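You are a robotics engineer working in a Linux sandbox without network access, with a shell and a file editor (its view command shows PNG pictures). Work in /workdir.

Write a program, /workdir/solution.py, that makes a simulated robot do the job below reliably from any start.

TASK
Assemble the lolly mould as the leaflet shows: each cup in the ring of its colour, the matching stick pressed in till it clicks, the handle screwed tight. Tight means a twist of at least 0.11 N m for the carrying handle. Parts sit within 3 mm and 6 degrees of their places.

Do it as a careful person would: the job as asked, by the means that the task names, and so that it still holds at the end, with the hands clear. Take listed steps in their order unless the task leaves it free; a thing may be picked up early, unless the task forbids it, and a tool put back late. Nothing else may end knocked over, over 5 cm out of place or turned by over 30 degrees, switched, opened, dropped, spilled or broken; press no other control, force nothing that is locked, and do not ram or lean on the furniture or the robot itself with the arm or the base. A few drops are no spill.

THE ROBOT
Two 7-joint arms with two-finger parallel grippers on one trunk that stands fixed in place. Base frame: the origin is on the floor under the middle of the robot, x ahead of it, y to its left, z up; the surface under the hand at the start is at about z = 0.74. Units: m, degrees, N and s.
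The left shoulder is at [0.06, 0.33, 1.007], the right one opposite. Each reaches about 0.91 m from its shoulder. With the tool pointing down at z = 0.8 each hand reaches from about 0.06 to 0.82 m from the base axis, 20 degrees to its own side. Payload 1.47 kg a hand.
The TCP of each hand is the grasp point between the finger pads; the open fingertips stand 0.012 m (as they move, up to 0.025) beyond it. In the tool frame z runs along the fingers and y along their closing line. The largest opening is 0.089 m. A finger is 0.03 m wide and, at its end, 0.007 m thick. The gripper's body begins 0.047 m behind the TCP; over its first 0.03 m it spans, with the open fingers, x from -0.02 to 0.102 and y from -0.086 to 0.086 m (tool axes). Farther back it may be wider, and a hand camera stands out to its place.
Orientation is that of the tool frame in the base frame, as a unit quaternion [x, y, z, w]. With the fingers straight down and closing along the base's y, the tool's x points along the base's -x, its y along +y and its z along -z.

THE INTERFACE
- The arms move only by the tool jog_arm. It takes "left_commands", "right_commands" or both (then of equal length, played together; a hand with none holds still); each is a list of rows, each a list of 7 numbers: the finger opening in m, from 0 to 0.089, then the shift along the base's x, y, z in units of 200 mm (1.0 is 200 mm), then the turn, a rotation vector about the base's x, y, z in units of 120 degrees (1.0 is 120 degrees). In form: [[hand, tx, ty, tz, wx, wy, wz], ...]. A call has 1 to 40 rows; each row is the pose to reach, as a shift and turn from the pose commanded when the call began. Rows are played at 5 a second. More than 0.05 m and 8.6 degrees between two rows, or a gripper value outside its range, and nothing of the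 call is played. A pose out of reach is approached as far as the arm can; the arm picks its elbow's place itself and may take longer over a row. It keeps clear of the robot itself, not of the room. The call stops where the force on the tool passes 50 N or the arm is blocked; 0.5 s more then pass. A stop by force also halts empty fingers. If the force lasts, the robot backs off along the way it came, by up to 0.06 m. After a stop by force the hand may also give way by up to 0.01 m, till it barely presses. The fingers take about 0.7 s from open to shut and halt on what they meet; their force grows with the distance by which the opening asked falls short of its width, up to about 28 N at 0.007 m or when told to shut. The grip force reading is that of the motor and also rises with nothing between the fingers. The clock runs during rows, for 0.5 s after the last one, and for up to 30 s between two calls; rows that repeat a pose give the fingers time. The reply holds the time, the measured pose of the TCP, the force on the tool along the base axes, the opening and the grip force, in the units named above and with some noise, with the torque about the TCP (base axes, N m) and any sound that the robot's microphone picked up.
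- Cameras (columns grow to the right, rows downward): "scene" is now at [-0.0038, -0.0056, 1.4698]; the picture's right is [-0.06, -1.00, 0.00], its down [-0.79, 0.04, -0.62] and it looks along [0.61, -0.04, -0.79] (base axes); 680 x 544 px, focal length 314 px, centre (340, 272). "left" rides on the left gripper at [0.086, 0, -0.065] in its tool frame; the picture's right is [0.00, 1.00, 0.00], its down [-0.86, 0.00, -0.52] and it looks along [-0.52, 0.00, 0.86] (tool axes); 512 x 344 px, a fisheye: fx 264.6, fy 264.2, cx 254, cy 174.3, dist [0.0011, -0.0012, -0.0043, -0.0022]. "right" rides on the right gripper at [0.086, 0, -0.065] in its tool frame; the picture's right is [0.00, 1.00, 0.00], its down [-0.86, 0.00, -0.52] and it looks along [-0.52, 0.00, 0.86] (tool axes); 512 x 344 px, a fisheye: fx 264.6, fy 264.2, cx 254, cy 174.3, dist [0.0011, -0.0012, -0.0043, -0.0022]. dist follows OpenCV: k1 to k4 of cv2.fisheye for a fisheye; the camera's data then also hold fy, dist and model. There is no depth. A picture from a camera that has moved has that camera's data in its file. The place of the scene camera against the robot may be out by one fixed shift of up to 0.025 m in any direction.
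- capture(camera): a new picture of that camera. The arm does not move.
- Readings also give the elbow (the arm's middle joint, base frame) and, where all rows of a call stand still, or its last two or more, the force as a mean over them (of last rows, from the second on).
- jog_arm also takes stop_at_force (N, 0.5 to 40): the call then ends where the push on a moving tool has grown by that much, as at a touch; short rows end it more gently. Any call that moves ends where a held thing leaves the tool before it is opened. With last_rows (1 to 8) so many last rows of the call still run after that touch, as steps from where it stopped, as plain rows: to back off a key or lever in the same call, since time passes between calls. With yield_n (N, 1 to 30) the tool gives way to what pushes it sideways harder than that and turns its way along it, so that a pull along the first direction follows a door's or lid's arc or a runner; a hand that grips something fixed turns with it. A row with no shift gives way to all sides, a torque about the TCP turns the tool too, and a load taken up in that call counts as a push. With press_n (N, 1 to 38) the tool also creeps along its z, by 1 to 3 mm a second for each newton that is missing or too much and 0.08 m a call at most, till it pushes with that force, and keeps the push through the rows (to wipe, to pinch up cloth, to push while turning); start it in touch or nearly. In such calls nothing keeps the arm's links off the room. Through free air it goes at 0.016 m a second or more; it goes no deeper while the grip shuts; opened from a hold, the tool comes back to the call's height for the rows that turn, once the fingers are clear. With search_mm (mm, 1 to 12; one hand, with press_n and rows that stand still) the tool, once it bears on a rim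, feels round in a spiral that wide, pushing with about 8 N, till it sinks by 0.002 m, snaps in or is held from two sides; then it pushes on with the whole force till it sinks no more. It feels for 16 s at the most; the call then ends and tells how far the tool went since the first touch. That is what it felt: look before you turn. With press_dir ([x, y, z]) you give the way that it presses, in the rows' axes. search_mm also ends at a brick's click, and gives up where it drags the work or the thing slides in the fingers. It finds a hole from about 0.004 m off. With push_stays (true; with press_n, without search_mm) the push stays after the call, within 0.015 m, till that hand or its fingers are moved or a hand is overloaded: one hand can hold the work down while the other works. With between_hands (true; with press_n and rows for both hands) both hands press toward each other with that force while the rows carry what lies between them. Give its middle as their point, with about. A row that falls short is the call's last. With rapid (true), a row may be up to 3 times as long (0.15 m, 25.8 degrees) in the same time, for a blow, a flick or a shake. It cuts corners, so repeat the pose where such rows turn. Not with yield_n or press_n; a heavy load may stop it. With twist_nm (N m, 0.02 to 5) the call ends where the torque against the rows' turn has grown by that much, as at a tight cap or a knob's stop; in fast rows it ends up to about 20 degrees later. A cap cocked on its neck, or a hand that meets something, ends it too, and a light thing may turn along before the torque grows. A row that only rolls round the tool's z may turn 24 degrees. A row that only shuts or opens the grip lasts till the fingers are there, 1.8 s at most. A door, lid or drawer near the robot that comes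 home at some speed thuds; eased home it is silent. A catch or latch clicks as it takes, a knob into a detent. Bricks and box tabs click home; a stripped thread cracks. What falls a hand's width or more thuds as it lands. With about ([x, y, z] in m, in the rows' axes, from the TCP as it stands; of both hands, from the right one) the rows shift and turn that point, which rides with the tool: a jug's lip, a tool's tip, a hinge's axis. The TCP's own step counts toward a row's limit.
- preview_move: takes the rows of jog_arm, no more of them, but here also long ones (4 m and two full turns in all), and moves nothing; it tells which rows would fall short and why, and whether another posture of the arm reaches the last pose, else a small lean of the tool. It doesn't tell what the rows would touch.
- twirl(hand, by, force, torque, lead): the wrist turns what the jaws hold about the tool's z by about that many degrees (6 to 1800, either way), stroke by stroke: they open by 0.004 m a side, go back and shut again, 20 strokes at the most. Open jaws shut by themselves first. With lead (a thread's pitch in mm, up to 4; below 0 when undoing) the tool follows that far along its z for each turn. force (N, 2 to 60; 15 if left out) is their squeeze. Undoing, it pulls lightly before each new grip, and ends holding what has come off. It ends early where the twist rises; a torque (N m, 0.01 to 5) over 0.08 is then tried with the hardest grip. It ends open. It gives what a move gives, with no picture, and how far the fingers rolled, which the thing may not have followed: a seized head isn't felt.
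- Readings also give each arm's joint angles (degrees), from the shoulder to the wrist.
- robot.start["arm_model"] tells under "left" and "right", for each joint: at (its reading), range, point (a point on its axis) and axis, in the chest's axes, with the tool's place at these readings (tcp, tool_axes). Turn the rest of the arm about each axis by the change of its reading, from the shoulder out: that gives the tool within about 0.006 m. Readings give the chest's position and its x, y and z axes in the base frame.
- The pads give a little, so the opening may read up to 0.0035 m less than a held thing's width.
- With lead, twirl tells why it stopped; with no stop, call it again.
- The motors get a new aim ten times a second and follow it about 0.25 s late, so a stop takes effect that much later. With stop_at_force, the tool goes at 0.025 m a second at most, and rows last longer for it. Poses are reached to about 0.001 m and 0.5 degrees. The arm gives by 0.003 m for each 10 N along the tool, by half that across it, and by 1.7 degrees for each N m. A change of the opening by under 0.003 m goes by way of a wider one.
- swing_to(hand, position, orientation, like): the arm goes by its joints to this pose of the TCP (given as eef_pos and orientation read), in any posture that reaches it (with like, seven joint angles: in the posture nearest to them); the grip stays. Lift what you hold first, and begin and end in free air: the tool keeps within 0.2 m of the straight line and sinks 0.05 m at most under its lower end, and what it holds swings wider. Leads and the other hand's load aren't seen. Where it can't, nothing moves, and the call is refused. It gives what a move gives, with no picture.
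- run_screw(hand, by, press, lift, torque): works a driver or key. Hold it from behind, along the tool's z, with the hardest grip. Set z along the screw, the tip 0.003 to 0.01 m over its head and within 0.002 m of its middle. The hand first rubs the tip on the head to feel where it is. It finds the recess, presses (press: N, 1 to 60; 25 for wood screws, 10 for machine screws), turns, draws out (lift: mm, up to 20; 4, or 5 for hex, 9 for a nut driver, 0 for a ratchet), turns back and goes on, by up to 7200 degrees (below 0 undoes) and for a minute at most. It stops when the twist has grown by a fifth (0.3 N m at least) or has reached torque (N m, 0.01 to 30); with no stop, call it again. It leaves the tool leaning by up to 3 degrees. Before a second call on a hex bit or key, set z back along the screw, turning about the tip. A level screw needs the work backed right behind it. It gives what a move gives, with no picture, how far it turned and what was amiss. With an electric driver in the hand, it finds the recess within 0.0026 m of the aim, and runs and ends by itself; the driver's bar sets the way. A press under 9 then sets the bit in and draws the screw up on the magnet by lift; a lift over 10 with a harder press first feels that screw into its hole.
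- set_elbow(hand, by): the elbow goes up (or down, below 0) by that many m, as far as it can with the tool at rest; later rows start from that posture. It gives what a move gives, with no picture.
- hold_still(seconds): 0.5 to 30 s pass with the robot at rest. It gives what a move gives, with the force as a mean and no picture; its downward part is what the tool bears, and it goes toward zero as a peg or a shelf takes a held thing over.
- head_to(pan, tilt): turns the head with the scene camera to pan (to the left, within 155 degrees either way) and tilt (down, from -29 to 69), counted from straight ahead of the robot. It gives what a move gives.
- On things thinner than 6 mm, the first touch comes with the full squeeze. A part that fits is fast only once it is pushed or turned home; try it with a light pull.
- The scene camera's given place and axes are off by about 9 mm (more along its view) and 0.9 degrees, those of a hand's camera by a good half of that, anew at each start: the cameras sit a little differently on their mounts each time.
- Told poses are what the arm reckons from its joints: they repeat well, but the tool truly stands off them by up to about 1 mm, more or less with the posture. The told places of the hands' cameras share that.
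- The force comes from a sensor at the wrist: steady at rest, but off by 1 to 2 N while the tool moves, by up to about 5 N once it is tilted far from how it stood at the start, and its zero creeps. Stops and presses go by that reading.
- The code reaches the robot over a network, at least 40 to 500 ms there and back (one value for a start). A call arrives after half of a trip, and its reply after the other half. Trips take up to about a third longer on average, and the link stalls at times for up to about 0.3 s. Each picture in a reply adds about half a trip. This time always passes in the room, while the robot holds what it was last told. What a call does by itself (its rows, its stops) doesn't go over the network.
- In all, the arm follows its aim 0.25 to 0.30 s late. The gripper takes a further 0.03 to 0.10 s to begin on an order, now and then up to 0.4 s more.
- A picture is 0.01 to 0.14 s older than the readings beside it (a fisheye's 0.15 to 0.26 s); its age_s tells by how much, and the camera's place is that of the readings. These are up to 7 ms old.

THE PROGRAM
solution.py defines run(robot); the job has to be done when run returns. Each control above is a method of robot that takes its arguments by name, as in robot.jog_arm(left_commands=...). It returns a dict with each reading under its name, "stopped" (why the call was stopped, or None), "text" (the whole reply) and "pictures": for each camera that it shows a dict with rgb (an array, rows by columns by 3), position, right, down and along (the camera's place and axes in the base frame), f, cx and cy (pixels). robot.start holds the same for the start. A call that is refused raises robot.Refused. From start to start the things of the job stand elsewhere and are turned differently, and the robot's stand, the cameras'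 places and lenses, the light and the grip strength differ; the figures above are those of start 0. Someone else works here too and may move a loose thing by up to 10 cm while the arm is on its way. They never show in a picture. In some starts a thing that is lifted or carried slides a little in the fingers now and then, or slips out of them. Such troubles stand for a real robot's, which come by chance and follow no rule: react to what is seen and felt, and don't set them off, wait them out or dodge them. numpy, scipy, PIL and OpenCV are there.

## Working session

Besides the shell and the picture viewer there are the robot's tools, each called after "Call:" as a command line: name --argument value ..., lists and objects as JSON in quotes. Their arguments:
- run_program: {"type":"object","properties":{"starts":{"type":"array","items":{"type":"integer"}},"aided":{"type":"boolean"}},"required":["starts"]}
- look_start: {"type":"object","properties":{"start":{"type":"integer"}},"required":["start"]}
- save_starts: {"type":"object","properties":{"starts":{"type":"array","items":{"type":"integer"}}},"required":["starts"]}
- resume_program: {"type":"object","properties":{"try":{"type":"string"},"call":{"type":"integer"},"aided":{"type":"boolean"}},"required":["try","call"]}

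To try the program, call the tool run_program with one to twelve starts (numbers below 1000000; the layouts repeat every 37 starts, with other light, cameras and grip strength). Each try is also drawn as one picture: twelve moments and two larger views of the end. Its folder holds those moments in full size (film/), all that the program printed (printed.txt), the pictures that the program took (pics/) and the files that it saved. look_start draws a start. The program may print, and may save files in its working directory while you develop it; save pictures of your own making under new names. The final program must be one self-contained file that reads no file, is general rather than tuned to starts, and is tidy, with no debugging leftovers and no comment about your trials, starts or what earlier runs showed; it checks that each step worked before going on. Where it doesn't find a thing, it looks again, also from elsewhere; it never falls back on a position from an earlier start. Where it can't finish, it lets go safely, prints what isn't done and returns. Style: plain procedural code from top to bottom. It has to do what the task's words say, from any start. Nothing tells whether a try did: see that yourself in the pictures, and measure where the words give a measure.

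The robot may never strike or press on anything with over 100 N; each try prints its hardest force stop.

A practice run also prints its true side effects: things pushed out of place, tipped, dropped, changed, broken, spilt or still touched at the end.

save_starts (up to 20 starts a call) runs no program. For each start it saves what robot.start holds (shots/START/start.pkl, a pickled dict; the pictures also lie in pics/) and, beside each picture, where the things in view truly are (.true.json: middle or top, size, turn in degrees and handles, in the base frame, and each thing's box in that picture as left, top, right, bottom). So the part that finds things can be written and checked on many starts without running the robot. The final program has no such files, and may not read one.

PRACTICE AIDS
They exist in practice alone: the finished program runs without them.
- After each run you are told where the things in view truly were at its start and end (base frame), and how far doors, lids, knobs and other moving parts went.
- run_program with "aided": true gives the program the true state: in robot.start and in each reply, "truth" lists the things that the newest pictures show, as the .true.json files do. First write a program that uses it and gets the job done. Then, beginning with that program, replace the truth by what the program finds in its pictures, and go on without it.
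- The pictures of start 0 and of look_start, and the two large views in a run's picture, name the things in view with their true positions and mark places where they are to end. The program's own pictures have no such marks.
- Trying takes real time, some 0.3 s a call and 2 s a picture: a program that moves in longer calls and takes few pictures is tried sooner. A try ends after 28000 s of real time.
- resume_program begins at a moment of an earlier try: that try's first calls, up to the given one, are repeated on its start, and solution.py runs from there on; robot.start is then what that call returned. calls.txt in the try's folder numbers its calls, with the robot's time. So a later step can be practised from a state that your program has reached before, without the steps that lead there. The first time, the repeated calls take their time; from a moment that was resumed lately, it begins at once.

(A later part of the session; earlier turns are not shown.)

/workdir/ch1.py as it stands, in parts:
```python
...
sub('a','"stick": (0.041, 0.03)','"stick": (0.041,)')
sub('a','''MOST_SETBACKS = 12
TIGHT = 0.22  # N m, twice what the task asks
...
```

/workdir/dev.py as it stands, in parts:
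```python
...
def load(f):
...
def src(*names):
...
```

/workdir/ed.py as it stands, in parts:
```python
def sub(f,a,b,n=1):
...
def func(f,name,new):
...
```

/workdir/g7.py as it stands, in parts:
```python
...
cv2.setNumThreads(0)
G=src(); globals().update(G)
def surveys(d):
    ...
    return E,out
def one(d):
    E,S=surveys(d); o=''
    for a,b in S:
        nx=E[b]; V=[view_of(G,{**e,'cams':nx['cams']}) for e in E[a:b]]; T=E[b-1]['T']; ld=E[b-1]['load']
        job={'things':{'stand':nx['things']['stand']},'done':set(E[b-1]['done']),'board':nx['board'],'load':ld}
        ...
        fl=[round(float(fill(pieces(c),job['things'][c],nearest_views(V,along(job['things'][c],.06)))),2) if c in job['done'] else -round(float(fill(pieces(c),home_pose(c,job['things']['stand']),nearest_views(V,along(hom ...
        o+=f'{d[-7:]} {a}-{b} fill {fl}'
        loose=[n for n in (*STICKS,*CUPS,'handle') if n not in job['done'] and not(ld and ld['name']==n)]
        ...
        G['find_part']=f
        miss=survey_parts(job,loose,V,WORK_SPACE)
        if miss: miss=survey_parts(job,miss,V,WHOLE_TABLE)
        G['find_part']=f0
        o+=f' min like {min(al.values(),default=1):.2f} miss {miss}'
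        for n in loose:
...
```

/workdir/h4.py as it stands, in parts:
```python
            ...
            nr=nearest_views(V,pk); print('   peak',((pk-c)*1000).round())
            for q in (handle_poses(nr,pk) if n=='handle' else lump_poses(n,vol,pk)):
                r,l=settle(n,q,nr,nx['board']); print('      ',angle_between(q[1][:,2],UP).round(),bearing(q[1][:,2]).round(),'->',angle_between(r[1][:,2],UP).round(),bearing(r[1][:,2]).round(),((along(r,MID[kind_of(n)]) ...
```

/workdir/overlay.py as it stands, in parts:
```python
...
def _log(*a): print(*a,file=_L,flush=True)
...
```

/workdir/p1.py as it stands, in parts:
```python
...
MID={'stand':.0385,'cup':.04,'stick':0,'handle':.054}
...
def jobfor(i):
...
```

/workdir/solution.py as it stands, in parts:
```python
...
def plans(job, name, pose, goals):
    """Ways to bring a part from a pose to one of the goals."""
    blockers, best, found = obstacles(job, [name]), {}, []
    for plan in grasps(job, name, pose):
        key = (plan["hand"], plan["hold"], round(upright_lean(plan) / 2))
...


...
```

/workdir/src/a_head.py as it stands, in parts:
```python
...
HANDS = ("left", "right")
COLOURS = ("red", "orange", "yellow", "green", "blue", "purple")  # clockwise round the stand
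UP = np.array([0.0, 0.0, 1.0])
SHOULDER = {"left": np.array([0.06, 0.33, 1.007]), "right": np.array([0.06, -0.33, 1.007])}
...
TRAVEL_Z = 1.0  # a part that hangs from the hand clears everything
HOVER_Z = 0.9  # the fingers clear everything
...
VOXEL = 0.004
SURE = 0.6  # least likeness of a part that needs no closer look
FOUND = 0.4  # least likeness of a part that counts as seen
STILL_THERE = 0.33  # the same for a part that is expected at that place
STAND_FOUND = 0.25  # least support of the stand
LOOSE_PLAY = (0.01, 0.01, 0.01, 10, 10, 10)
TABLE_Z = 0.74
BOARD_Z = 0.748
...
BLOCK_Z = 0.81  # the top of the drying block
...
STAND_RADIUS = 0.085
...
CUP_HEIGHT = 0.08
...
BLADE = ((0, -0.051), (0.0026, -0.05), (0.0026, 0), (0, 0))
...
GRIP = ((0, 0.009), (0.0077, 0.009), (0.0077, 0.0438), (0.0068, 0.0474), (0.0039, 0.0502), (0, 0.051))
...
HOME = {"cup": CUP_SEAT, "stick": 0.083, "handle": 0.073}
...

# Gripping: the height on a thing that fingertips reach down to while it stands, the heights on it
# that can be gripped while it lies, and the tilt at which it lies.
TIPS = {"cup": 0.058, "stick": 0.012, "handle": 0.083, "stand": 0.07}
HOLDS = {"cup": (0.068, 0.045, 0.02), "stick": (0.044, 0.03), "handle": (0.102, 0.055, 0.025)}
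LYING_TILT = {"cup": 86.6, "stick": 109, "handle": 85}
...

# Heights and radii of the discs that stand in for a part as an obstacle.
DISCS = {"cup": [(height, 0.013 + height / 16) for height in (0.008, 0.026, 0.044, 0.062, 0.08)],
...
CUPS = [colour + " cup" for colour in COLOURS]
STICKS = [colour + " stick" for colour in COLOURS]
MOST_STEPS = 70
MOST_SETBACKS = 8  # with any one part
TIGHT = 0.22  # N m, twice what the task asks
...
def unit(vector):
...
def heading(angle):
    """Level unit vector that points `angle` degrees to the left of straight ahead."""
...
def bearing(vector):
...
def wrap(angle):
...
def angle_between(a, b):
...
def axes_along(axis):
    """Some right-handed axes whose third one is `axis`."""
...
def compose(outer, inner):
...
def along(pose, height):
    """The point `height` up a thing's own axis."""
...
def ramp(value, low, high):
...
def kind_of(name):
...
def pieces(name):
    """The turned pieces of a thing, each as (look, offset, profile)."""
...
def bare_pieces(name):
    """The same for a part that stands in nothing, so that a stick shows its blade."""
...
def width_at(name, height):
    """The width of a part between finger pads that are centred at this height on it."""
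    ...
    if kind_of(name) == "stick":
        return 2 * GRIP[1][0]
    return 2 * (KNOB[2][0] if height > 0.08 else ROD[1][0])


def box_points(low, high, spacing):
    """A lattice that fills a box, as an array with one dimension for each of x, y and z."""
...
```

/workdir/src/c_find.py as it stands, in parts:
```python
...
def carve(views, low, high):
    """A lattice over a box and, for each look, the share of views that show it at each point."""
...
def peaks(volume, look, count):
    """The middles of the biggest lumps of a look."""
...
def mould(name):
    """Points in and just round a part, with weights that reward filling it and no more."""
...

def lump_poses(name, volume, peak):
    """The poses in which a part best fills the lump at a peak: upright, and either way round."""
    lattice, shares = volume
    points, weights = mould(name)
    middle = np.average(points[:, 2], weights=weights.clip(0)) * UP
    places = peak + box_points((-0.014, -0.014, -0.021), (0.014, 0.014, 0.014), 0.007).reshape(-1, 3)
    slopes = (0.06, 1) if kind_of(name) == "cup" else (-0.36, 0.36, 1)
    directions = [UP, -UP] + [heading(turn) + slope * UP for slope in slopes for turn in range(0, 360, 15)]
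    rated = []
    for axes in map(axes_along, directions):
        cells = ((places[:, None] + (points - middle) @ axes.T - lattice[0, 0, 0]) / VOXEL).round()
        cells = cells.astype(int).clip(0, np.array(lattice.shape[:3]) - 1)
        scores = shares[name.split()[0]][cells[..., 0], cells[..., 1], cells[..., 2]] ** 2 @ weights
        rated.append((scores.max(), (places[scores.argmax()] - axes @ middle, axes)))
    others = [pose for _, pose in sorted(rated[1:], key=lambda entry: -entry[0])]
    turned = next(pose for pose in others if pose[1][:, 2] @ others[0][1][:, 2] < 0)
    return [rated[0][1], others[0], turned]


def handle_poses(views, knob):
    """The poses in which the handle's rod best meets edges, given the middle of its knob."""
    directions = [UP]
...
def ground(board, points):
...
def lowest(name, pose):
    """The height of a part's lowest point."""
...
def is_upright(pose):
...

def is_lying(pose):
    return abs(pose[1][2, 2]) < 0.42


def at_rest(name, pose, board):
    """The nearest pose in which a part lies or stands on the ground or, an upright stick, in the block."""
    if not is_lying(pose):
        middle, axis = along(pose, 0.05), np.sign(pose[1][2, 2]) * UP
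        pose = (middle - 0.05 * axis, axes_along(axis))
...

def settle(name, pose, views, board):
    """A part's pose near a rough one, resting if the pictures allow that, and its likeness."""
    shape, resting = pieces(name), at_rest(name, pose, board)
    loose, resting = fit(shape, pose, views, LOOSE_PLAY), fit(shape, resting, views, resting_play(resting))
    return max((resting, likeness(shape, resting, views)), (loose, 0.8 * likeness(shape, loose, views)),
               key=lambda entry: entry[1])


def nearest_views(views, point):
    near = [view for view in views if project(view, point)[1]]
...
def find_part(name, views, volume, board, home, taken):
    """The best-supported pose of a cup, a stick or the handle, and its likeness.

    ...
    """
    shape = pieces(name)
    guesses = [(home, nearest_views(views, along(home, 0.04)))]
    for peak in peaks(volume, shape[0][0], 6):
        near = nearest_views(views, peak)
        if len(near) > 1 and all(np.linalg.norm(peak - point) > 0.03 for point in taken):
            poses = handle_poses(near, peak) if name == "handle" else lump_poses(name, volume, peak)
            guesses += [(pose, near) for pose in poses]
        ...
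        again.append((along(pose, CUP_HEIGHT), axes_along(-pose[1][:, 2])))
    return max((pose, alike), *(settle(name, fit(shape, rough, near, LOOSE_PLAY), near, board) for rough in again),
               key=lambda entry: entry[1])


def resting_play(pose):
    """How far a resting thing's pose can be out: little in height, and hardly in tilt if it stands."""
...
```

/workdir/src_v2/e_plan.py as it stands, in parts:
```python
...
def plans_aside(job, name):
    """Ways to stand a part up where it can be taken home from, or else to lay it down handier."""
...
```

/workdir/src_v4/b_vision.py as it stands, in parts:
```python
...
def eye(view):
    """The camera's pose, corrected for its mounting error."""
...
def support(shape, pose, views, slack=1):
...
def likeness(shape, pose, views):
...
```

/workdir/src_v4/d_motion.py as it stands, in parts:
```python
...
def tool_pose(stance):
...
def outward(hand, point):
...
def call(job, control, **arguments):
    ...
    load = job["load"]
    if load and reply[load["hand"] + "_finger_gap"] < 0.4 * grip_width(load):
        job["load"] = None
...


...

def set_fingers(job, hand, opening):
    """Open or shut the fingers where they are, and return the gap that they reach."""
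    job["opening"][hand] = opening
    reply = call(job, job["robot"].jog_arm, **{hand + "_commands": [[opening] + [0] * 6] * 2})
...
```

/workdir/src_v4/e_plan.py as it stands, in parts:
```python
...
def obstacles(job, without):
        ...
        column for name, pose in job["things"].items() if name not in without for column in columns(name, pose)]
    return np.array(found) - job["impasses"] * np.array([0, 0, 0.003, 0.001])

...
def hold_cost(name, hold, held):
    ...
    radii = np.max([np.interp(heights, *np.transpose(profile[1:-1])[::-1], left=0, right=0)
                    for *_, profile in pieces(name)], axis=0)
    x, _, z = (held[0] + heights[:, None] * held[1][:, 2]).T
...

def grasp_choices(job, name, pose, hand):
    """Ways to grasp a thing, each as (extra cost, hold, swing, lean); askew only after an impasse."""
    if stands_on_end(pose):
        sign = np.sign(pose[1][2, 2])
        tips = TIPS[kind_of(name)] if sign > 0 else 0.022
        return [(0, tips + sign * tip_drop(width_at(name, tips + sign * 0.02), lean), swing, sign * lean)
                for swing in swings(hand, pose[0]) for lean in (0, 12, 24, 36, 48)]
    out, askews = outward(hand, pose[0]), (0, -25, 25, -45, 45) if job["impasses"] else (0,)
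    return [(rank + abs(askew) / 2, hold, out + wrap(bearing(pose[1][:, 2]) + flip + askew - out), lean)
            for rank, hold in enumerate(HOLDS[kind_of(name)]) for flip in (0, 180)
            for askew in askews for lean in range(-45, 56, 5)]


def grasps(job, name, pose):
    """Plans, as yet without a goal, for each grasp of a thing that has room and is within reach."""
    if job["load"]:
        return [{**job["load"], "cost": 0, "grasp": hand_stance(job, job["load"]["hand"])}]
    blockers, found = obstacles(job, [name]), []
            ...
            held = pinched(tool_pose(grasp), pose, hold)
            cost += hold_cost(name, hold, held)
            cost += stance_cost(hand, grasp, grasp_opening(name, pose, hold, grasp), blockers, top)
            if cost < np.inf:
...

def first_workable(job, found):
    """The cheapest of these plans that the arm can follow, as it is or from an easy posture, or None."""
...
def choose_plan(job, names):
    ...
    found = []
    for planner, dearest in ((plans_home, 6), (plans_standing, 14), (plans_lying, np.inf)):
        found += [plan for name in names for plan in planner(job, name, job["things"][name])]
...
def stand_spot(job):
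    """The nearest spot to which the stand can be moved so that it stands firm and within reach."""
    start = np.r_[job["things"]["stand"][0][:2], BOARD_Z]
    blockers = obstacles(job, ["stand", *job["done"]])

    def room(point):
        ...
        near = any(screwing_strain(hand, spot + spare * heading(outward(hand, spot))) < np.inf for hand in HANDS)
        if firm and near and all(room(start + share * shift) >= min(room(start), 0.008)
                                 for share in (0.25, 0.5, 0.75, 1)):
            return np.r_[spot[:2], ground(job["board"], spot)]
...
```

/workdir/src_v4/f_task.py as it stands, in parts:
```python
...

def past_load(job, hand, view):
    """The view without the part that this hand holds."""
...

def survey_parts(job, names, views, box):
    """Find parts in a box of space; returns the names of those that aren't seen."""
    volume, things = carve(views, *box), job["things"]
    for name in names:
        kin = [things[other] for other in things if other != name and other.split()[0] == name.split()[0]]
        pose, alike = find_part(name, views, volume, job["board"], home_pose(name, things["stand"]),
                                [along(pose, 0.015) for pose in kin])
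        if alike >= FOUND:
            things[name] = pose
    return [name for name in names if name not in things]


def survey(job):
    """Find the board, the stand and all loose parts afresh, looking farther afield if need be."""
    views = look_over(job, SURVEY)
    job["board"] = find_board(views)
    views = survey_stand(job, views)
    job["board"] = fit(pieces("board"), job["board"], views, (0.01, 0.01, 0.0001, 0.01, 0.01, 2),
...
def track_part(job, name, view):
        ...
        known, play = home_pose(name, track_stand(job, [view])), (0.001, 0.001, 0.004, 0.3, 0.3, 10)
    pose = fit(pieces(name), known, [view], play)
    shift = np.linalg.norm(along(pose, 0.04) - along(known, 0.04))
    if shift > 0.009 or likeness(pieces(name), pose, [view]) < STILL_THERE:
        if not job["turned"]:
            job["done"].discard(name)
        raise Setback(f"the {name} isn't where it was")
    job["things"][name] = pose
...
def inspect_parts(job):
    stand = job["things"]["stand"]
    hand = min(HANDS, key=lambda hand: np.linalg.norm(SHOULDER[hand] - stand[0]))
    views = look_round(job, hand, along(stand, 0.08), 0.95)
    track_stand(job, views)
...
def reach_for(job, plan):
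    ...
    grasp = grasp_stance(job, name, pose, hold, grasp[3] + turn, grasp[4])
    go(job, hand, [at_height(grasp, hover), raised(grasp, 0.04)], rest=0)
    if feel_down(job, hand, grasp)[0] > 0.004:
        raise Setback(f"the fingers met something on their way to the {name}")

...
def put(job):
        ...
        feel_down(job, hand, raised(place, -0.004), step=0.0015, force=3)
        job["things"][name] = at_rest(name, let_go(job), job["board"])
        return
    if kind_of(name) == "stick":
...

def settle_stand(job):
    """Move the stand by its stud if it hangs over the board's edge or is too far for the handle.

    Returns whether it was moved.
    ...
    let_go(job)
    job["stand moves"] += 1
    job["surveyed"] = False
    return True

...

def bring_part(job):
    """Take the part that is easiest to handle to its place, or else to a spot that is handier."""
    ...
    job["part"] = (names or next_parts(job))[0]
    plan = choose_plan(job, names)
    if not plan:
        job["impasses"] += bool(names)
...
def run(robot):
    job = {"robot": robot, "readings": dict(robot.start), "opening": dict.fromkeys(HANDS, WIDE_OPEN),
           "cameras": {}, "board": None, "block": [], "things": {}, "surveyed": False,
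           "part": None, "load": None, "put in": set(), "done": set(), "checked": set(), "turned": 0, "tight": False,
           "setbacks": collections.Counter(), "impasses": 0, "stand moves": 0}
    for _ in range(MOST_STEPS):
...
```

```bash
cd /workdir && cat > ch7.py <<'EOF'
from ed import *
func('c','peaks','''
def lumps_of(volume, look, taken):
    """A lattice with the shares of one look away from the `taken` points, and the middles of its biggest lumps."""
    lattice, share = volume[0], volume[1][look]
    for point in taken:
        share = share * (np.linalg.norm(lattice - point.astype(np.float32), axis=3) > 0.024)
    lumps = ndimage.gaussian_filter(share ** 3, 0.011 / VOXEL)
    tops = np.argwhere((lumps == ndimage.maximum_filter(lumps, 9)) & (lumps > 0.04))
    tops = tops[np.argsort(-lumps[tuple(tops.T)])[:6]]
    return (lattice, share), lattice[tuple(tops.T)].astype(float)
''')
func('c','lump_poses','''
def lump_poses(name, volume, peak):
    """A few different poses in which a part fills the lump at a peak; the first one is upright."""
    lattice, share = volume
    points, weights = mould(name)
    middle = np.average(points[:, 2], weights=weights.clip(0)) * UP
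    places = peak + box_points((-0.014, -0.014, -0.021), (0.014, 0.014, 0.014), 0.007).reshape(-1, 3)
    slopes = (-2, 0.06, 0.7, 2) if kind_of(name) == "cup" else (-3, -1, -0.36, 0.36, 1, 3)
    directions = [UP, -UP] + [heading(turn) + slope * UP for slope in slopes for turn in range(0, 360, 15)]
    rated = []
    for axes in map(axes_along, directions):
        cells = ((places[:, None] + (points - middle) @ axes.T - lattice[0, 0, 0]) / VOXEL).round()
        cells = cells.astype(int).clip(0, np.array(lattice.shape[:3]) - 1)
        scores = share[cells[..., 0], cells[..., 1], cells[..., 2]] ** 2 @ weights
        rated.append((scores.max(), (places[scores.argmax()] - axes @ middle, axes)))
    poses = [rated[0][1]]
    for _, pose in sorted(rated, key=lambda entry: -entry[0]):
        if len(poses) < 5 and all(angle_between(pose[1][:, 2], other[1][:, 2]) > 35 for other in poses):
            poses.append(pose)
    return poses
''')
func('c','handle_poses','''
def handle_poses(views, peak):
    """The poses in which the handle's rod best meets edges, if there is a knob at the peak."""
    knob, rod = pieces("handle")
    upright = fit([knob], (peak - 0.098 * UP, np.eye(3)), views, (0.01, 0.01, 0.01, 0.1, 0.1, 0.1))
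    if support([knob], upright, views, slack=3) < 0.4:
        return []
    directions = [-UP] + [heading(turn) + slope * UP for slope in (0.09, 0.5, 0.9, 1.4, 2.5)
                          for turn in range(0, 360, 5 if slope < 0.1 else 10)]
    poses = [(along(upright, 0.098) - 0.098 * unit(direction), axes_along(direction)) for direction in directions]
    poses = [pose for pose in poses if pose[0][2] > TABLE_Z - 0.008]
    return [upright] + sorted(poses, key=lambda pose: -support([knob, rod], pose, views, slack=3))[:5]
''')
func('c','settle','''
def settle(name, pose, views, board):
    """A part's pose near a rough one, resting unless the pictures clearly show otherwise, and its likeness."""
    shape, resting = shown_pieces(name, pose), at_rest(name, pose, board)
    loose, resting = fit(shape, pose, views, LOOSE_PLAY), fit(shape, resting, views, resting_play(resting))
    apart = max(np.linalg.norm(along(loose, height) - along(resting, height)) for height in (0, 0.05))
    return max((resting, likeness(shape, resting, views)),
               (loose, 0.85 * ramp(apart, 0.004, 0.009) * likeness(shape, loose, views)), key=lambda entry: entry[1])
''')
func('c','is_lying','''
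def is_lying(pose):
    return abs(pose[1][2, 2]) < 0.42


def shown_pieces(name, pose):
    return pieces(name) if is_upright(pose) else bare_pieces(name)
''')
sub('c','''    shape = pieces(name)
    guesses = [(home, nearest_views(views, along(home, 0.04)))]
    for peak in peaks(volume, shape[0][0], 6):
        near = nearest_views(views, peak)
        if len(near) > 1 and all(np.linalg.norm(peak - point) > 0.03 for point in taken):
''','''    volume, peaks = lumps_of(volume, pieces(name)[0][0], taken)
    guesses = [(home, nearest_views(views, along(home, 0.04)))]
    for peak in peaks:
        near = nearest_views(views, peak)
        if len(near) > 1:
''')
sub('c','''    return max((pose, alike), *(settle(name, fit(shape, rough, near, LOOSE_PLAY), near, board) for rough in again),
               key=lambda entry: entry[1])
''','''    again = [fit(shown_pieces(name, rough), rough, near, LOOSE_PLAY) for rough in again]
    return max((pose, alike), *(settle(name, rough, near, board) for rough in again), key=lambda entry: entry[1])
''')
func('f','survey_parts','''
def survey_parts(job, names, views, box):
    """Find parts in a box of space, with a closer look at doubtful ones; returns the names of those not seen."""
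    volume, things = carve(views, *box), job["things"]
    for name in names:
        home = home_pose(name, things["stand"])
        taken = [along(pose, height) for other, pose in things.items() if other.split()[0] == name.split()[0]
                 for height in TAKEN[kind_of(other)]]
        pose, alike = find_part(name, views, volume, job["board"], home, taken)
        if alike > GLIMPSED and (alike < SURE or not is_upright(pose)):
            views += look_round(job, free_hand(job, pose[0]), along(pose, 0.03), 0.95)
            volume = carve(views, *box)
            pose, alike = find_part(name, views, volume, job["board"], home, taken)
        if alike >= FOUND:
            things[name] = pose
    return [name for name in names if name not in things]
''')
sub('f','''def past_load(''','''def free_hand(job, point):
    """The empty hand that is nearest to a point."""
    return min(HANDS, key=lambda hand: np.linalg.norm(SHOULDER[hand] - point) + holds(job, hand))


def past_load(''')
sub('f','''    hand = min(HANDS, key=lambda hand: np.linalg.norm(SHOULDER[hand] - stand[0]))
    views = look_round(job, hand, along(stand, 0.08), 0.95)''','''    views = look_round(job, free_hand(job, stand[0]), along(stand, 0.08), 0.95)''')
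sub('f','''    pose = fit(pieces(name), known, [view], play)
    shift = np.linalg.norm(along(pose, 0.04) - along(known, 0.04))
    if shift > 0.009 or likeness(pieces(name), pose, [view]) < STILL_THERE:''','''    shape = shown_pieces(name, known)
    pose = fit(shape, known, [view], play)
    shift = np.linalg.norm(along(pose, 0.04) - along(known, 0.04))
    if shift > 0.009 or likeness(shape, pose, [view]) < STILL_THERE:''')
sub('a','''SURE = 0.6  # least likeness of a part that needs no closer look
FOUND = 0.4  # least likeness of a part that counts as seen
''','''FOUND = 0.4  # least likeness of a part that counts as seen
GLIMPSED, SURE = 0.25, 0.6  # between these, it is worth a closer look
''')
sub('a','''# Heights and radii of the discs''','''# Heights on a part round which nothing else of its colour is sought.
TAKEN = {"cup": (0.005, 0.025, 0.045, 0.06), "stick": (-0.03, 0.007, 0.035)}

# Heights and radii of the discs''')
EOF
python ch7.py && python - <<'EOF'
import re
s=open('/workdir/g7.py').read()
s=s.replace("G=src(); globals().update(G)","G=src(); G['GLIMPSED']=9; globals().update(G)")
s=s.replace("def one(d):\n    E,S=surveys(d); o=''","def one(d):\n    d,_,ks=d.partition(':'); E,S=surveys(d); o=''\n    if ks: S=[S[int(k)-1] for k in ks.split(',')]\n    import time; t0=time.time()")
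s=s.replace("o+=f'{d[-7:]} {a}-{b} fill {fl}'","o+=f'{d[5:]} {a}-{b}'").replace("        o+='\\n'\n","        o+=f' [{time.time()-t0:.0f}s]\\n'; t0=time.time()\n")
s=s.replace("o+=f' min like {min(al.values(),default=1):.2f} miss {miss}'","o+=f' low {[(n,round(float(l),2)) for n,l in al.items() if l<.6]} miss {miss}'")
open('/workdir/g7.py','w').write(s)
EOF
time python g7.py runs/014_start22:1,2,4,9 runs/014_start24:1,2,3,4 runs/014_start20:1,2,4 runs/012_start15:1,2,3  runs/014_start15:4,6 runs/014_start11:2,4 runs/014_start5:2,3 | cut -c1-150
```

```text
014_start22 0-14 low [] miss [] [63s]
014_start22 15-29 low [] miss [] [53s]
014_start22 111-125 low [('handle', 0.41)] miss []
     handle 0.41 err [-0.9  0.4 -0.2] tilt 35/35 [7s]
014_start22 206-220 low [('handle', 0.4)] miss ['handle'] [12s]
014_start24 0-14 low [] miss [] [62s]
014_start24 58-72 low [('green stick', 0.56)] miss []
     green stick 0.56 err [ 0.5 -0.3 -0.1] tilt 162/162 [19s]
014_start24 87-113 low [('green stick', 0.47)] miss []
     green stick 0.47 err [  2.3  -2.5 -17. ] tilt 0/162 [10s]
014_start24 113-139 low [('green stick', 0.47)] miss []
     green stick 0.47 err [  2.4  -2.9 -17. ] tilt 0/162 [12s]
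014_start20 0-26 low [] miss [] [60s]
014_start20 27-41 low [] miss [] [63s]
014_start20 114-128 low [('purple stick', 0.54)] miss []
     purple stick 0.54 err [-0.1  0.9 -0.8] tilt 117/117 [10s]
012_start15 0-26 low [('orange cup', 0.52)] miss [] [66s]
012_start15 27-41 low [('orange cup', 0.51)] miss [] [62s]
012_start15 64-90 low [] miss []
     orange cup 0.89 err [ 0.8 -1.  -1.6] tilt 86/87 [43s]
014_start15 114-128 low [] miss []
     green stick 0.62 err [0.4 0.2 0.5] tilt 110/110 [12s]
014_start15 142-156 low [] miss []
     green stick 0.63 err [ 0.3 -0.1  0.5] tilt 110/110 [11s]
014_start11 15-29 low [('yellow cup', 0.59)] miss []
     blue cup 0.90 err [ 0.3  1.  -1.2] tilt 87/87 [61s]
014_start11 108-122 low [] miss []
     orange stick 0.71 err [ 0.9  1.5 -1.9] tilt 110/109 [11s]
014_start5 15-29 low [('handle', 0.58)] miss [] [63s]
014_start5 40-66 low [('blue cup', 0.32)] miss ['blue cup']
     red cup 0.68 err [-0.3  0.6 -0.5] tilt 55/56 [67s]
real	7m16.100s
user	12m36.447s
sys	0m4.708s
```

```bash
cd /workdir && cat > ch8.py <<'EOF'
from ed import *
func('c','at_rest','''
def at_rest(job, name, pose):
    """The nearest pose in which a part rests: on the ground or, if upright, in the stand or the block."""
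    if not is_lying(pose):
        middle, axis = along(pose, 0.05), np.sign(pose[1][2, 2]) * UP
        pose = (middle - 0.05 * axis, axes_along(axis))
    (x, y, z), stand, kind = pose[0], job["things"]["stand"][0], kind_of(name)
    if is_upright(pose) and np.hypot(x - stand[0], y - stand[1]) < STAND_RADIUS:
        z = np.clip(z, stand[2] + HOME[kind], stand[2] + HOME[kind] + 0.006)
    elif is_upright(pose) and kind == "stick":
        z = BLOCK_Z
    else:
        z += ground(job["board"], along(pose, 0.02)) - lowest(name, pose)
    return np.array([x, y, z]), pose[1]
''')
sub('c','def settle(name, pose, views, board):','def settle(job, name, pose, views):')
sub('c','at_rest(name, pose, board)','at_rest(job, name, pose)')
func('c','find_part','''
def find_part(job, name, views, volume):
    """The best-supported pose of a cup, a stick or the handle, and its likeness.

    It is sought at its place in the stand and in those lumps of its colour that are no other known part.
    """
    taken = [along(pose, height) for other, pose in job["things"].items() if other.split()[0] == name.split()[0]
             for height in TAKEN[kind_of(other)]]
    volume, peaks = lumps_of(volume, pieces(name)[0][0], taken)
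    home = home_pose(name, job["things"]["stand"])
    guesses = [(home, nearest_views(views, along(home, 0.04)))]
    for peak in peaks:
        near = nearest_views(views, peak)
        if len(near) > 1:
            poses = handle_poses(near, peak) if name == "handle" else lump_poses(name, volume, peak)
            guesses += [(pose, near) for pose in poses]
    pose, alike, near = max(((*settle(job, name, pose, near), near) for pose, near in guesses),
                            key=lambda entry: entry[1])
    again = [pose]
    if kind_of(name) == "cup" and not is_upright(pose):  # its ends look much alike
        again.append((along(pose, CUP_HEIGHT), axes_along(-pose[1][:, 2])))
    again = [fit(shown_pieces(name, rough), rough, near, LOOSE_PLAY) for rough in again]
    return max((pose, alike), *(settle(job, name, rough, near) for rough in again), key=lambda entry: entry[1])
''')
func('f','survey_parts','''
def survey_parts(job, names, views, box):
    """Find parts in a box of space, with a closer look at doubtful ones; returns the names of those not seen."""
    volume = carve(views, *box)
    for name in names:
        pose, alike = find_part(job, name, views, volume)
        if alike > GLIMPSED and (alike < SURE or not is_upright(pose)):
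            views += look_round(job, free_hand(job, pose[0]), along(pose, 0.03), 0.95)
            volume = carve(views, *box)
            pose, alike = find_part(job, name, views, volume)
        if alike >= FOUND:
            job["things"][name] = pose
    return [name for name in names if name not in job["things"]]
''')
sub('f','''        job["things"][name] = at_rest(name, let_go(job), job["board"])
''','''        job["things"][name] = at_rest(job, name, let_go(job))
        job["surveyed"] = abs(load["goal"][1]) in (0, LYING_TILT[kind_of(name)])  # else it topples
''')
sub('f','''        if not job["turned"]:
            job["done"].discard(name)
''','''        if any(np.linalg.norm(known[0] - point) < 0.005 for point in job["hidden"]):
            return known  # a survey has since found it there again, so it is only hard to see from here
        job["hidden"].append(known[0])
        if not job["turned"]:
            job["done"].discard(name)
''')
sub('f','''"block": [], "things": {}, "surveyed": False,''','''"block": [], "things": {}, "hidden": [], "surveyed": False,''')
sub('a','''        return 2 * GRIP[1][0]
''','''        return 2 * (GRIP if height > 0 else BLADE)[1][0]
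''')
sub('a','''"stick": (0.044, 0.03), "handle"''','''"stick": (0.044, 0.03, -0.04), "handle"''')
sub('a','''# Gripping: the height on a thing that fingertips reach down to while it stands, the heights on it
# that can be gripped while it lies, and the tilt at which it lies.
TIPS = {"cup": 0.058, "stick": 0.012, "handle": 0.083, "stand": 0.07}
''','''# Gripping: the height on a thing that fingertips reach down to while it stands upright or upside
# down, the heights on it that can be gripped while it lies, and the tilt at which it lies.
TIPS = {"cup": 0.058, "stick": 0.012, "handle": 0.083, "stand": 0.07}
TIPS_UPSIDE_DOWN = {"cup": 0.022, "stick": -0.028, "handle": 0.022}
''')
sub('d','''< 0.4 * grip_width(load):''','''< 0.4 * grip_width(load) - 0.001:''')
sub('e','''                    for *_, profile in pieces(name)], axis=0)''','''                    for *_, profile in bare_pieces(name)], axis=0)''')
func('e','grasp_choices','''
def grasp_choices(job, name, pose, hand):
    """Ways to grasp a thing, each as (extra cost, hold, swing, lean); much askew only after an impasse."""
    axis, kind = pose[1][:, 2], kind_of(name)
    if stands_on_end(pose):
        sign = np.sign(axis[2])
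        tips = (TIPS if sign > 0 else TIPS_UPSIDE_DOWN)[kind]
        return [(0, tips + sign * tip_drop(width_at(name, tips + sign * 0.02), lean), swing, sign * lean)
                for swing in swings(hand, pose[0]) for lean in (0, 12, 24, 36, 48)]
    out, choices = outward(hand, pose[0]), []
    for turn in range(0, 360, 15):
        askew = abs(90 - angle_between(heading(bearing(axis) + turn + 90), axis))
        if askew < (47 if job["impasses"] else 7):
            choices += [(rank + askew / 2, hold, out + wrap(bearing(axis) + turn - out), lean)
                        for rank, hold in enumerate(HOLDS[kind]) for lean in range(-45, 56, 5)]
    return choices
''')
sub('e','''def first_workable(''','''def plans_aside(job, name, pose):
    """Ways just to get a part out of a tight corner, and leave it in the open however it comes to lie."""
    goals = [(spot, tilt) for spot in free_spots(job, name, 0.05)[:2] for tilt in (-135, -90, -45, 45, 90, 135, 180)]
    return [{**plan, "cost": plan["cost"] + 20, "home": False} for plan in plans(job, name, pose, goals)]


def first_workable(''')
sub('e','''(plans_lying, np.inf)):''','''(plans_lying, np.inf), (plans_aside, np.inf)):''')
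EOF
python ch8.py; cat p4.py; grep -h -B1 "slipped out" runs/01[12]_start*/log.txt | grep -o ' g-\?0[0-9.]*' | sort | uniq -c
```

```text
# planner against randomly dropped parts
import os; os.environ['OMP_NUM_THREADS']='1'; os.environ['OPENBLAS_NUM_THREADS']='1'
from p1 import *
import multiprocessing as mp
def one(seed):
    rng=np.random.default_rng(seed); job=jobfor(int(rng.choice([0,3,4,12,13,16,18,20,21]))); th=job['things']
    s=stand_spot(job)
    if s is not None: th['stand']=(s,th['stand'][1])
    kind=['cup','stick','handle'][seed%3]; n='handle' if kind=='handle' else f'{rng.choice(COLOURS)} {kind}'
    done=[c for c in CUPS if c!=n and (kind!='cup' or rng.random()<.5)]+[c for c in STICKS if c!=n and (kind=='handle' or kind=='stick' and rng.random()<.5)]
    for d in done: job['done'].add(d); th[d]=home_pose(d,th['stand'])
    bl=obstacles(job,[n])
    while True:
        c=np.array([rng.uniform(.27,.9),rng.uniform(-.5,.45),.75]); tilt=LYING_TILT[kind]
        a=heading(rng.uniform(0,360))*np.sin(np.radians(tilt))+np.cos(np.radians(tilt))*UP
        if kind=='cup' and rng.random()<.08: a=-UP
        p=(c-MID[kind]*a,axes_along(a)); p=(p[0]+(ground(job['board'],c)-lowest(n,p))*UP,p[1]); cs=np.array(columns(n,p))
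        gap=(np.hypot(cs[:,:1]-bl[:,0],cs[:,1:2]-bl[:,1])-bl[:,2]-cs[:,2:3]).min()
        if gap>0: break
    th[n]=p; o=f'{seed} {kind} at {c[:2].round(2)} axis {bearing(a):.0f}/{angle_between(a,UP):.0f} gap {gap*1000:.0f}:'; t0=time.time(); ok=False
    for _ in range(9):
        p=choose_plan(job,[n])
        if p is None:
            job['impasses']+=1; o+=' -'
            if job['impasses']>3: break
            continue
        job['impasses']=0
        th[n]=compose(tool_pose(p['place']),p['held'])
        o+=f" {p['hand'][0].upper()}{p['cost']:.0f}"+('H' if p['home'] else 'l' if p['goal'][1] else 's')
        if p['home']: ok=True; break
        if p['goal'][1]: th[n]=at_rest(n,th[n],job['board'])
    return ok,o+f' {time.time()-t0:.0f}s'
if __name__=='__main__':
    with mp.Pool(2) as P: R=P.map(one,range(int(sys.argv[1]),int(sys.argv[2]),int(os.environ.get("STEP",1))),1)
    print(sum(r[0] for r in R),'of',len(R))
    for ok,o in R:
        if not ok or len(o.split(':')[1].split())>4 or len(sys.argv)>3: print('ok  ' if ok else 'FAIL',o)
    print(collections.Counter((o.split()[1],''.join(w[-1] for w in o.split(':')[1].split()[:-1])) for ok,o in R))
      8  g0.0
```

```bash
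cd /workdir && cat > ch9.py <<'EOF'
from ed import *
sub('e','''    return np.array(found) - job["impasses"] * np.array([0, 0, 0.003, 0.001])''','''    return np.array(found) - min(job["impasses"], 3) * np.array([0, 0, 0.003, 0.001])''')
sub('e','''            cost += hold_cost(name, hold, held)
''','''            cost += hold_cost(name, hold, held) + 8 * sum(is_like(grasp, other) for other in job["failed grasps"])
''')
sub('e','''def grasps(job, name, pose):''','''def is_like(stance, other):
    return (abs(stance - other) < (0.008, 0.008, 0.015, 20, 12)).all()


def grasps(job, name, pose):''')
sub('e','''    """The nearest spot to which the stand can be moved so that it stands firm and within reach."""
    start = np.r_[job["things"]["stand"][0][:2], BOARD_Z]
    blockers = obstacles(job, ["stand", *job["done"]])
''','''    """The nearest spot for the stand that is firm, within reach and away from a part that can't be got at."""
    start = np.r_[job["things"]["stand"][0][:2], BOARD_Z]
    blockers = obstacles({**job, "impasses": 0}, ["stand", *job["done"]])
    stuck = job["things"].get(job["part"]) if job["impasses"] > 1 else None
''')
sub('e','''        if firm and near and all(room(start + share * shift) >= min(room(start), 0.008)
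                                 for share in (0.25, 0.5, 0.75, 1)):''','''        away = not stuck or np.hypot(*(along(stuck, 0.03) - spot)[:2]) > STAND_RADIUS + 0.08
        if firm and near and away and all(room(start + share * shift) >= min(room(start), 0.008)
                                          for share in (0.25, 0.5, 0.75, 1)):''')
sub('f','''    go(job, hand, [at_height(grasp, hover), raised(grasp, 0.04)], rest=0)
    if feel_down(job, hand, grasp)[0] > 0.004:
''','''    go(job, hand, [at_height(grasp, hover)], rest=1)
    if feel_down(job, hand, grasp)[0] > 0.004:
        job["failed grasps"].append(plan["grasp"])
''')
sub('f','''        set_fingers(job, hand, opening)
''','''        set_fingers(job, hand, opening)
        job["failed grasps"].append(plan["grasp"])
''')
sub('f','''    """Move the stand by its stud if it hangs over the board's edge or is too far for the handle.
''','''    """Move the stand by its stud if it hangs over the board's edge, is too far off or is in the way.
''')
sub('f','''    job["stand moves"] += 1
    job["surveyed"] = False
''','''    job["stand moves"] += 1
    job["surveyed"], job["impasses"] = False, 0
''')
sub('f','''    plan = choose_plan(job, names)
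''','''    fallen = [name for name in names if not job["load"] and not is_upright(job["things"][name])
              and np.linalg.norm(job["things"][name][0] - job["things"]["stand"][0]) < 0.14]
    plan = choose_plan(job, fallen) or choose_plan(job, names)  # the stand is in the way more as it fills
''')
sub('f','''"setbacks": collections.Counter(), "impasses": 0, "stand moves": 0}''','''"setbacks": collections.Counter(), "failed grasps": [], "impasses": 0, "stand moves": 0}''')
sub('a','MOST_SETBACKS = 8','MOST_SETBACKS = 12')
sub('a','MOST_STEPS = 70','MOST_STEPS = 90')
EOF
python ch9.py; cat p1.py | head -30
```

```text
from dev import *
import time,sys,collections
globals().update(G:=src('a','b','c','d','e'))
np.set_printoptions(precision=3,suppress=True,linewidth=170)
TN={'stand':'lolly stand','handle':'carrying handle',**{f'{c} {k}':f'{c} lolly {k}' for c in COLOURS for k in('stick','cup')}}
MID={'stand':.0385,'cup':.04,'stick':0,'handle':.054}
G['take_turn']=lambda *a:0; G['park']=lambda *a:0; G['can_visit']=lambda *a:True
BD={6:(.691,.02),7:(.691,-.03),11:(.692,.011),15:(.641,-.11),22:(.677,-.037)}
def jobfor(i):
    T=truth(i); th={}
    bc=np.array((T['white backdrop board']['centre'][:2] if 'white backdrop board' in T else BD[i]),float)
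    board=(np.r_[bc,BOARD_Z],np.eye(3))
    for n,m in TN.items():
        if m not in T:
            if 'stick' in n:
                o={'r':(.035,.032),'b':(-.025,.032),'y':(-.085,.032),'p':(.035,-.032),'g':(-.025,-.032),'o':(-.085,-.032)}[n[0]]; th[n]=(np.r_[bc+(-.005,-.225)+o,.81],np.eye(3))
            continue
        t=T[m]; c=np.array(t['centre']); A=spin(np.radians(t['yaw']+180)*UP)
        if t['tilt']>45:
            d=np.sign(c[0]-bc[0]); a=heading(t['yaw']+90); a*=np.sign(a[0])*d; A=axes_along(a+.07*UP)
        th[n]=(c-MID[kind_of(n)]*A[:,2],A)
    return dict(things=th,board=board,block=block_columns(board,[th[s] for s in STICKS]),impasses=0,done=set(),load=None,setbacks=collections.Counter())
for i in map(int,sys.argv[1:] if __name__=='__main__' else []):
    job=jobfor(i); t0=time.time(); o=f'{i}:'; th=job['things']
    for grp in (CUPS,STICKS,['handle']):
        for _ in range(20):
            todo=[n for n in grp if n in th and n not in job['done']]
            if not todo: break
            s=stand_spot(job)
            if s is None: o+=' [nospot]'
```

```bash
cd /workdir && sed -i "s/setbacks=collections.Counter())/setbacks=collections.Counter(),part=None,**{'failed grasps':[],'stand moves':0})/; s/src('a','b','c','d','e')/src()/" p1.py && cat > p5.py <<'EOF'
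# the planner (with stand moves) against parts dropped close to the stand or the block
import os; os.environ['OMP_NUM_THREADS']='1'; os.environ['OPENBLAS_NUM_THREADS']='1'
from p1 import *
import multiprocessing as mp
O=['']
def pick_(job,plan):
    job['load']=plan
    if plan['name']=='stand':
        s=job['things']['stand']; d=plan['place'][:3]-plan['grasp'][:3]; set_stand(job,(s[0]+d,s[1])); O[0]+=f' M{np.linalg.norm(d)*100:.0f}'
def put_(job):
    p=job['load']; job['load']=None; n=p['name']; th=job['things']; th[n]=compose(tool_pose(p['place']),p['held'])
    if p['home']: job['done'].add(n)
    elif p['goal'][1]:
        if abs(p['goal'][1])!=LYING_TILT[kind_of(n)]:
            t=np.radians(LYING_TILT[kind_of(n)]); a=heading(bearing(th[n][1][:,2]))*np.sin(t)+np.cos(t)*UP; th[n]=(th[n][0],axes_along(a))
        th[n]=at_rest(job,n,th[n])
    if n==job['victim']: O[0]+=f" {p['hand'][0].upper()}{p['cost']:.0f}"+'p'*(p['hold']<0)+('H' if p['home'] else 's' if not p['goal'][1] else 'l' if abs(p['goal'][1])==LYING_TILT[kind_of(n)] else 'a')
    else: O[0]+=' .'
def letgo_(job): job['load']=None
G.update(pick=pick_,put=put_,let_go=letgo_,move=lambda *a,**k:0,hand_stance=lambda *a:np.zeros(5))
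def one(seed):
    rng=np.random.default_rng(seed); job=jobfor(int(rng.choice([0,3,4,12,13,16,18,20,21]))); th=job['things']
    s=stand_spot(job)
    if s is not None: th['stand']=(s,th['stand'][1])
    kind=['cup','stick','handle'][seed%3]; n='handle' if kind=='handle' else f'{rng.choice(COLOURS)} {kind}'
    done=[c for c in CUPS if c!=n and (kind!='cup' or rng.random()<.5)]+[c for c in STICKS if c!=n and (kind=='handle' or kind=='stick' and rng.random()<.5)]
    for d in done: job['done'].add(d); th[d]=home_pose(d,th['stand'])
    bl=obstacles(job,[n]); job['victim']=n
    while True:
        c=np.array([rng.uniform(.35,.85),rng.uniform(-.4,.3),.75]); tilt=LYING_TILT[kind]
        a=heading(rng.uniform(0,360))*np.sin(np.radians(tilt))+np.cos(np.radians(tilt))*UP
        p=(c-MID[kind]*a,axes_along(a)); p=(p[0]+(ground(job['board'],c)-lowest(n,p))*UP,p[1]); cs=np.array(columns(n,p))
        gap=(np.hypot(cs[:,:1]-bl[:,0],cs[:,1:2]-bl[:,1])-bl[:,2]-cs[:,2:3]).min()
        if 0<gap<.025: break
    th[n]=p; O[0]=f'{seed} {kind} at {c[:2].round(2)} stand {(c-th["stand"][0])[:2].round(2)} axis {bearing(a):.0f} gap {gap*1000:.0f}:'; t0=time.time()
    for _ in range(25):
        try:
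            if not G['settle_stand'](job): G['bring_part'](job)
        except Setback as e:
            O[0]+=' -'
            if job['impasses']>3: break
        if n in job['done']: break
    return n in job['done'],O[0]+f' {time.time()-t0:.0f}s'
if __name__=='__main__':
    with mp.Pool(2) as P: R=P.map(one,range(int(sys.argv[1]),int(sys.argv[2]),int(os.environ.get("STEP",1))),1)
    print(sum(r[0] for r in R),'of',len(R))
    for ok,o in R:
        if not ok or '-' in o.split(':')[1] or len(sys.argv)>3: print('ok  ' if ok else 'FAIL',o)
EOF
time STEP=3 python p5.py 1 121
```

```text
Still running in the background as job /tmp/bash_jobs.1000/adb3d0c4ad19 (pid 6922).
```

```bash
cat /tmp/bash_jobs.1000/adb3d0c4ad19/stdout /tmp/bash_jobs.1000/adb3d0c4ad19/stderr
```

```text
39 of 40
ok   1 stick at [ 0.74 -0.27] stand [ 0.09 -0.1 ] axis -71 gap 5: . . - R21pl R4H 10s
FAIL 13 stick at [ 0.55 -0.04] stand [-0.11 -0.09] axis 42 gap 3: . . . L22a L20a L20a L20a L20a L20a L20a L20a L20a L20a L20a L20a L20a L20a L20a L20a L20a L20a L20a L20a L20a L20a 873s
ok   46 stick at [ 0.55 -0.17] stand [-0.11 -0.  ] axis 91 gap 0: . . - R37l R4H 14s
ok   52 stick at [ 0.78 -0.11] stand [ 0.12 -0.17] axis -80 gap 6: . . . . - R34pl R4H 8s
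ok   55 stick at [0.84 0.01] stand [ 0.17 -0.04] axis -177 gap 21: . . - R31l L5H 13s
ok   58 stick at [ 0.76 -0.18] stand [ 0.11 -0.01] axis 110 gap 3: . . - R28pl L10H 12s
ok   64 stick at [ 0.8  -0.38] stand [ 0.14 -0.21] axis 175 gap 9: . . - - - R22pl R5H 14s
ok   85 stick at [ 0.82 -0.13] stand [ 0.14 -0.02] axis -51 gap 22: . . - - M1 - - R36l R4H 12s
ok   88 stick at [ 0.79 -0.4 ] stand [ 0.14 -0.23] axis -30 gap 2: . . . . - - R35l L10H 21s
ok   94 stick at [ 0.84 -0.05] stand [ 0.2  -0.03] axis -69 gap 25: . . - L29pl L6H 6s
ok   109 stick at [ 0.79 -0.35] stand [ 0.14 -0.18] axis 101 gap 21: . . . - - R40l R5H 11s
ok   112 stick at [ 0.6  -0.07] stand [ 0.05 -0.1 ] axis -160 gap 5: . . - R27pl R5H 17s

real	14m43.815s
user	19m4.792s
sys	0m0.265s
```

```bash
cd /workdir && cat > p6.py <<'EOF'
from p5 import *
# how often can a stick that lies in the open be brought home, for each ring and layout, with the others in or not
def one(a):
    i,full=a; job=jobfor(i); th=job['things']
    if 'stand' not in th: return ''
    s=stand_spot(job)
    if s is not None: th['stand']=(s,th['stand'][1])
    o=f'{i} full{full} stand {th["stand"][0][:2].round(2)}:'
    for n in STICKS:
        job=dict(job,things=dict(th),done=set())
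        for d in CUPS+[c for c in STICKS if c!=n and full]: job['done'].add(d); job['things'][d]=home_pose(d,th['stand'])
        best=[]
        for sp in free_spots(job,n,.05)[:3]:
            for b in (180,135,225):
                t=np.radians(109); ax=heading(b)*np.sin(t)+np.cos(t)*UP; p=at_rest(job,n,(sp-.04*ax,axes_along(ax)))
                best+=[w['cost'] for w in plans_home(job,n,p)]
        o+=f' {min(best,default=99):.0f}'
    return o
with mp.Pool(2) as P:
    for o in P.imap(one,[(i,f) for i in (0,3,4,12,13,16,18,20,21,1,2,5) for f in (0,1)]): print(o)
EOF
time python p6.py
```

```text
0 full0 stand [ 0.64 -0.02]: 4 4 4 4 3 3
0 full1 stand [ 0.64 -0.02]: 4 5 4 4 5 4
3 full0 stand [0.55 0.03]: 3 3 3 3 3 3
3 full1 stand [0.55 0.03]: 4 3 3 3 3 4
4 full0 stand [ 0.64 -0.09]: 4 4 3 4 4 4
4 full1 stand [ 0.64 -0.09]: 4 4 4 4 4 99
12 full0 stand [ 0.63 -0.04]: 4 4 4 5 3 3
12 full1 stand [ 0.63 -0.04]: 4 4 4 4 4 4
13 full0 stand [ 0.65 -0.17]: 4 4 4 5 4 4
13 full1 stand [ 0.65 -0.17]: 4 8 5 4 4 4
16 full0 stand [0.64 0.04]: 4 4 3 3 3 4
16 full1 stand [0.64 0.04]: 4 4 4 4 3 4
18 full0 stand [ 0.69 -0.11]: 4 4 4 5 5 4
18 full1 stand [ 0.69 -0.11]: 4 4 4 99 4 3
20 full0 stand [0.61 0.08]: 4 4 4 4 3 3
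20 full1 stand [0.61 0.08]: 5 99 4 4 4 3
21 full0 stand [0.66 0.06]: 4 4 4 3 4 4
21 full1 stand [0.66 0.06]: 4 4 4 4 4 99
1 full0 stand [0.65 0.03]: 4 4 4 4 3 4
1 full1 stand [0.65 0.03]: 99 4 4 4 4 4
2 full0 stand [ 0.56 -0.06]: 4 4 4 3 3 4
2 full1 stand [ 0.56 -0.06]: 4 3 4 4 4 4
5 full0 stand [0.56 0.  ]: 4 4 3 3 3 3
5 full1 stand [0.56 0.  ]: 4 3 4 4 3 3
real	6m7.953s
user	11m59.099s
sys	0m0.175s
```

```bash
cd /workdir && cat > ch10.py <<'EOF'
from ed import *
sub('f','''    fallen = [name for name in names if not job["load"] and not is_upright(job["things"][name])
              and np.linalg.norm(job["things"][name][0] - job["things"]["stand"][0]) < 0.14]
    plan = choose_plan(job, fallen) or choose_plan(job, names)  # the stand is in the way more as it fills
''','''    fallen = [name for name in names if name in STICKS and not job["load"] and not is_upright(job["things"][name])]
    plan = choose_plan(job, fallen) or choose_plan(job, names)  # a fallen stick needs the room that others would take
''')
sub('e','''    goals = [(spot, tilt) for spot in free_spots(job, name, 0.05)[:2] for tilt in (-135, -90, -45, 45, 90, 135, 180)]
''','''    spots = free_spots(job, name, 0.05)[:2] if job["impasses"] > 1 else []
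    goals = [(spot, tilt) for spot in spots for tilt in (-135, -90, -45, 45, 90, 135, 180)]
''')
sub('e','''    blockers, best, found = obstacles(job, [name]), {}, []
    for plan in grasps(job, name, pose):''','''    blockers, best, found = obstacles(job, [name]), {}, []
    for plan in grasps(job, name, pose) if goals else []:''')
EOF
python ch10.py; awk '/DEV OVERLAY/{f=1} f' runs/014_start4/solution.py | awk '/^_run=run/{g=1} g' | tail -n +6; cat build.sh
```

```text
import os
_S=int(os.getcwd().split('start')[-1]) if 'start' in os.getcwd() else 0
_rng=np.random.default_rng(_S+1000)
_drops=[STICKS[_rng.integers(6)]]+[CUPS[_rng.integers(6)]]*(_S%2)+['handle']*(_S%2==0)
_put=put
def put(job):
    load=job['load']; hand=load['hand']; start=hand_stance(job,hand)
    if start[2]<HOVER_Z: move(job,{hand:[raised(start,0.06)]},step=0.015)
    if load['name'] in _drops:
        _drops.remove(load['name']); start=hand_stance(job,hand)
        way=path(start,over_the_top(hand,start,at_height(load['place'],TRAVEL_Z)),0.04)[:36]
        rows=rows_to(job,hand,way); k=_rng.integers(len(rows))
        for r in rows[k:]: r[0]=grip_width(load)+0.012
        _log('DROP',load['name'],way[k])
        call(job,job['robot'].jog_arm,**{hand+'_commands':rows}); set_fingers(job,hand,0)
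    if not load['measured']: measure_load(job); take_turn(job,hand)
    _put(job)
#!/bin/bash
# build.sh [dev [extra.py]]
cd /workdir; cat src/*.py > solution.py; [ "$1" = dev ] && cat overlay.py $2 >> solution.py; python -m pyflakes solution.py 2>/dev/null; python -c "import solution"; wc -l solution.py
```

```bash
cd /workdir && cat > x.py <<'EOF'
import os
_S=int(os.getcwd().split('start')[-1]) if 'start' in os.getcwd() else 0
_rng=np.random.default_rng(_S+1000)
_drops=[STICKS[_rng.integers(6)]]+[CUPS[_rng.integers(6)]]*(_S%2)+['handle']*(_S%2==0)
_shift=[(CUPS+STICKS)[_rng.integers(12)]]
_put=put
def put(job):
    load=job['load']; hand=load['hand']; start=hand_stance(job,hand)
    if load['name'] in _drops:
        if start[2]<HOVER_Z: move(job,{hand:[raised(start,0.06)]},step=0.015)
        _drops.remove(load['name']); start=hand_stance(job,hand)
        way=path(start,over_the_top(hand,start,at_height(load['place'],TRAVEL_Z)),0.04)[:36]
        rows=rows_to(job,hand,way); k=_rng.integers(len(rows))
        for r in rows[k:]: r[0]=grip_width(load)+0.012
        _log('DROP',load['name'],way[k])
        call(job,job['robot'].jog_arm,**{hand+'_commands':rows}); set_fingers(job,hand,0)
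    if load['name'] in _shift and load['home']:
        _shift.clear(); d=_rng.choice([.006,.012,.03,.08])*heading(_rng.uniform(0,360)); s=job['things']['stand']
        _log('SHIFT stand belief',d); set_stand(job,(s[0]+d,s[1])); load['place']=load['place']+np.r_[d,0,0]
    _put(job)
EOF
./build.sh dev x.py
```

```text
1849 solution.py
```

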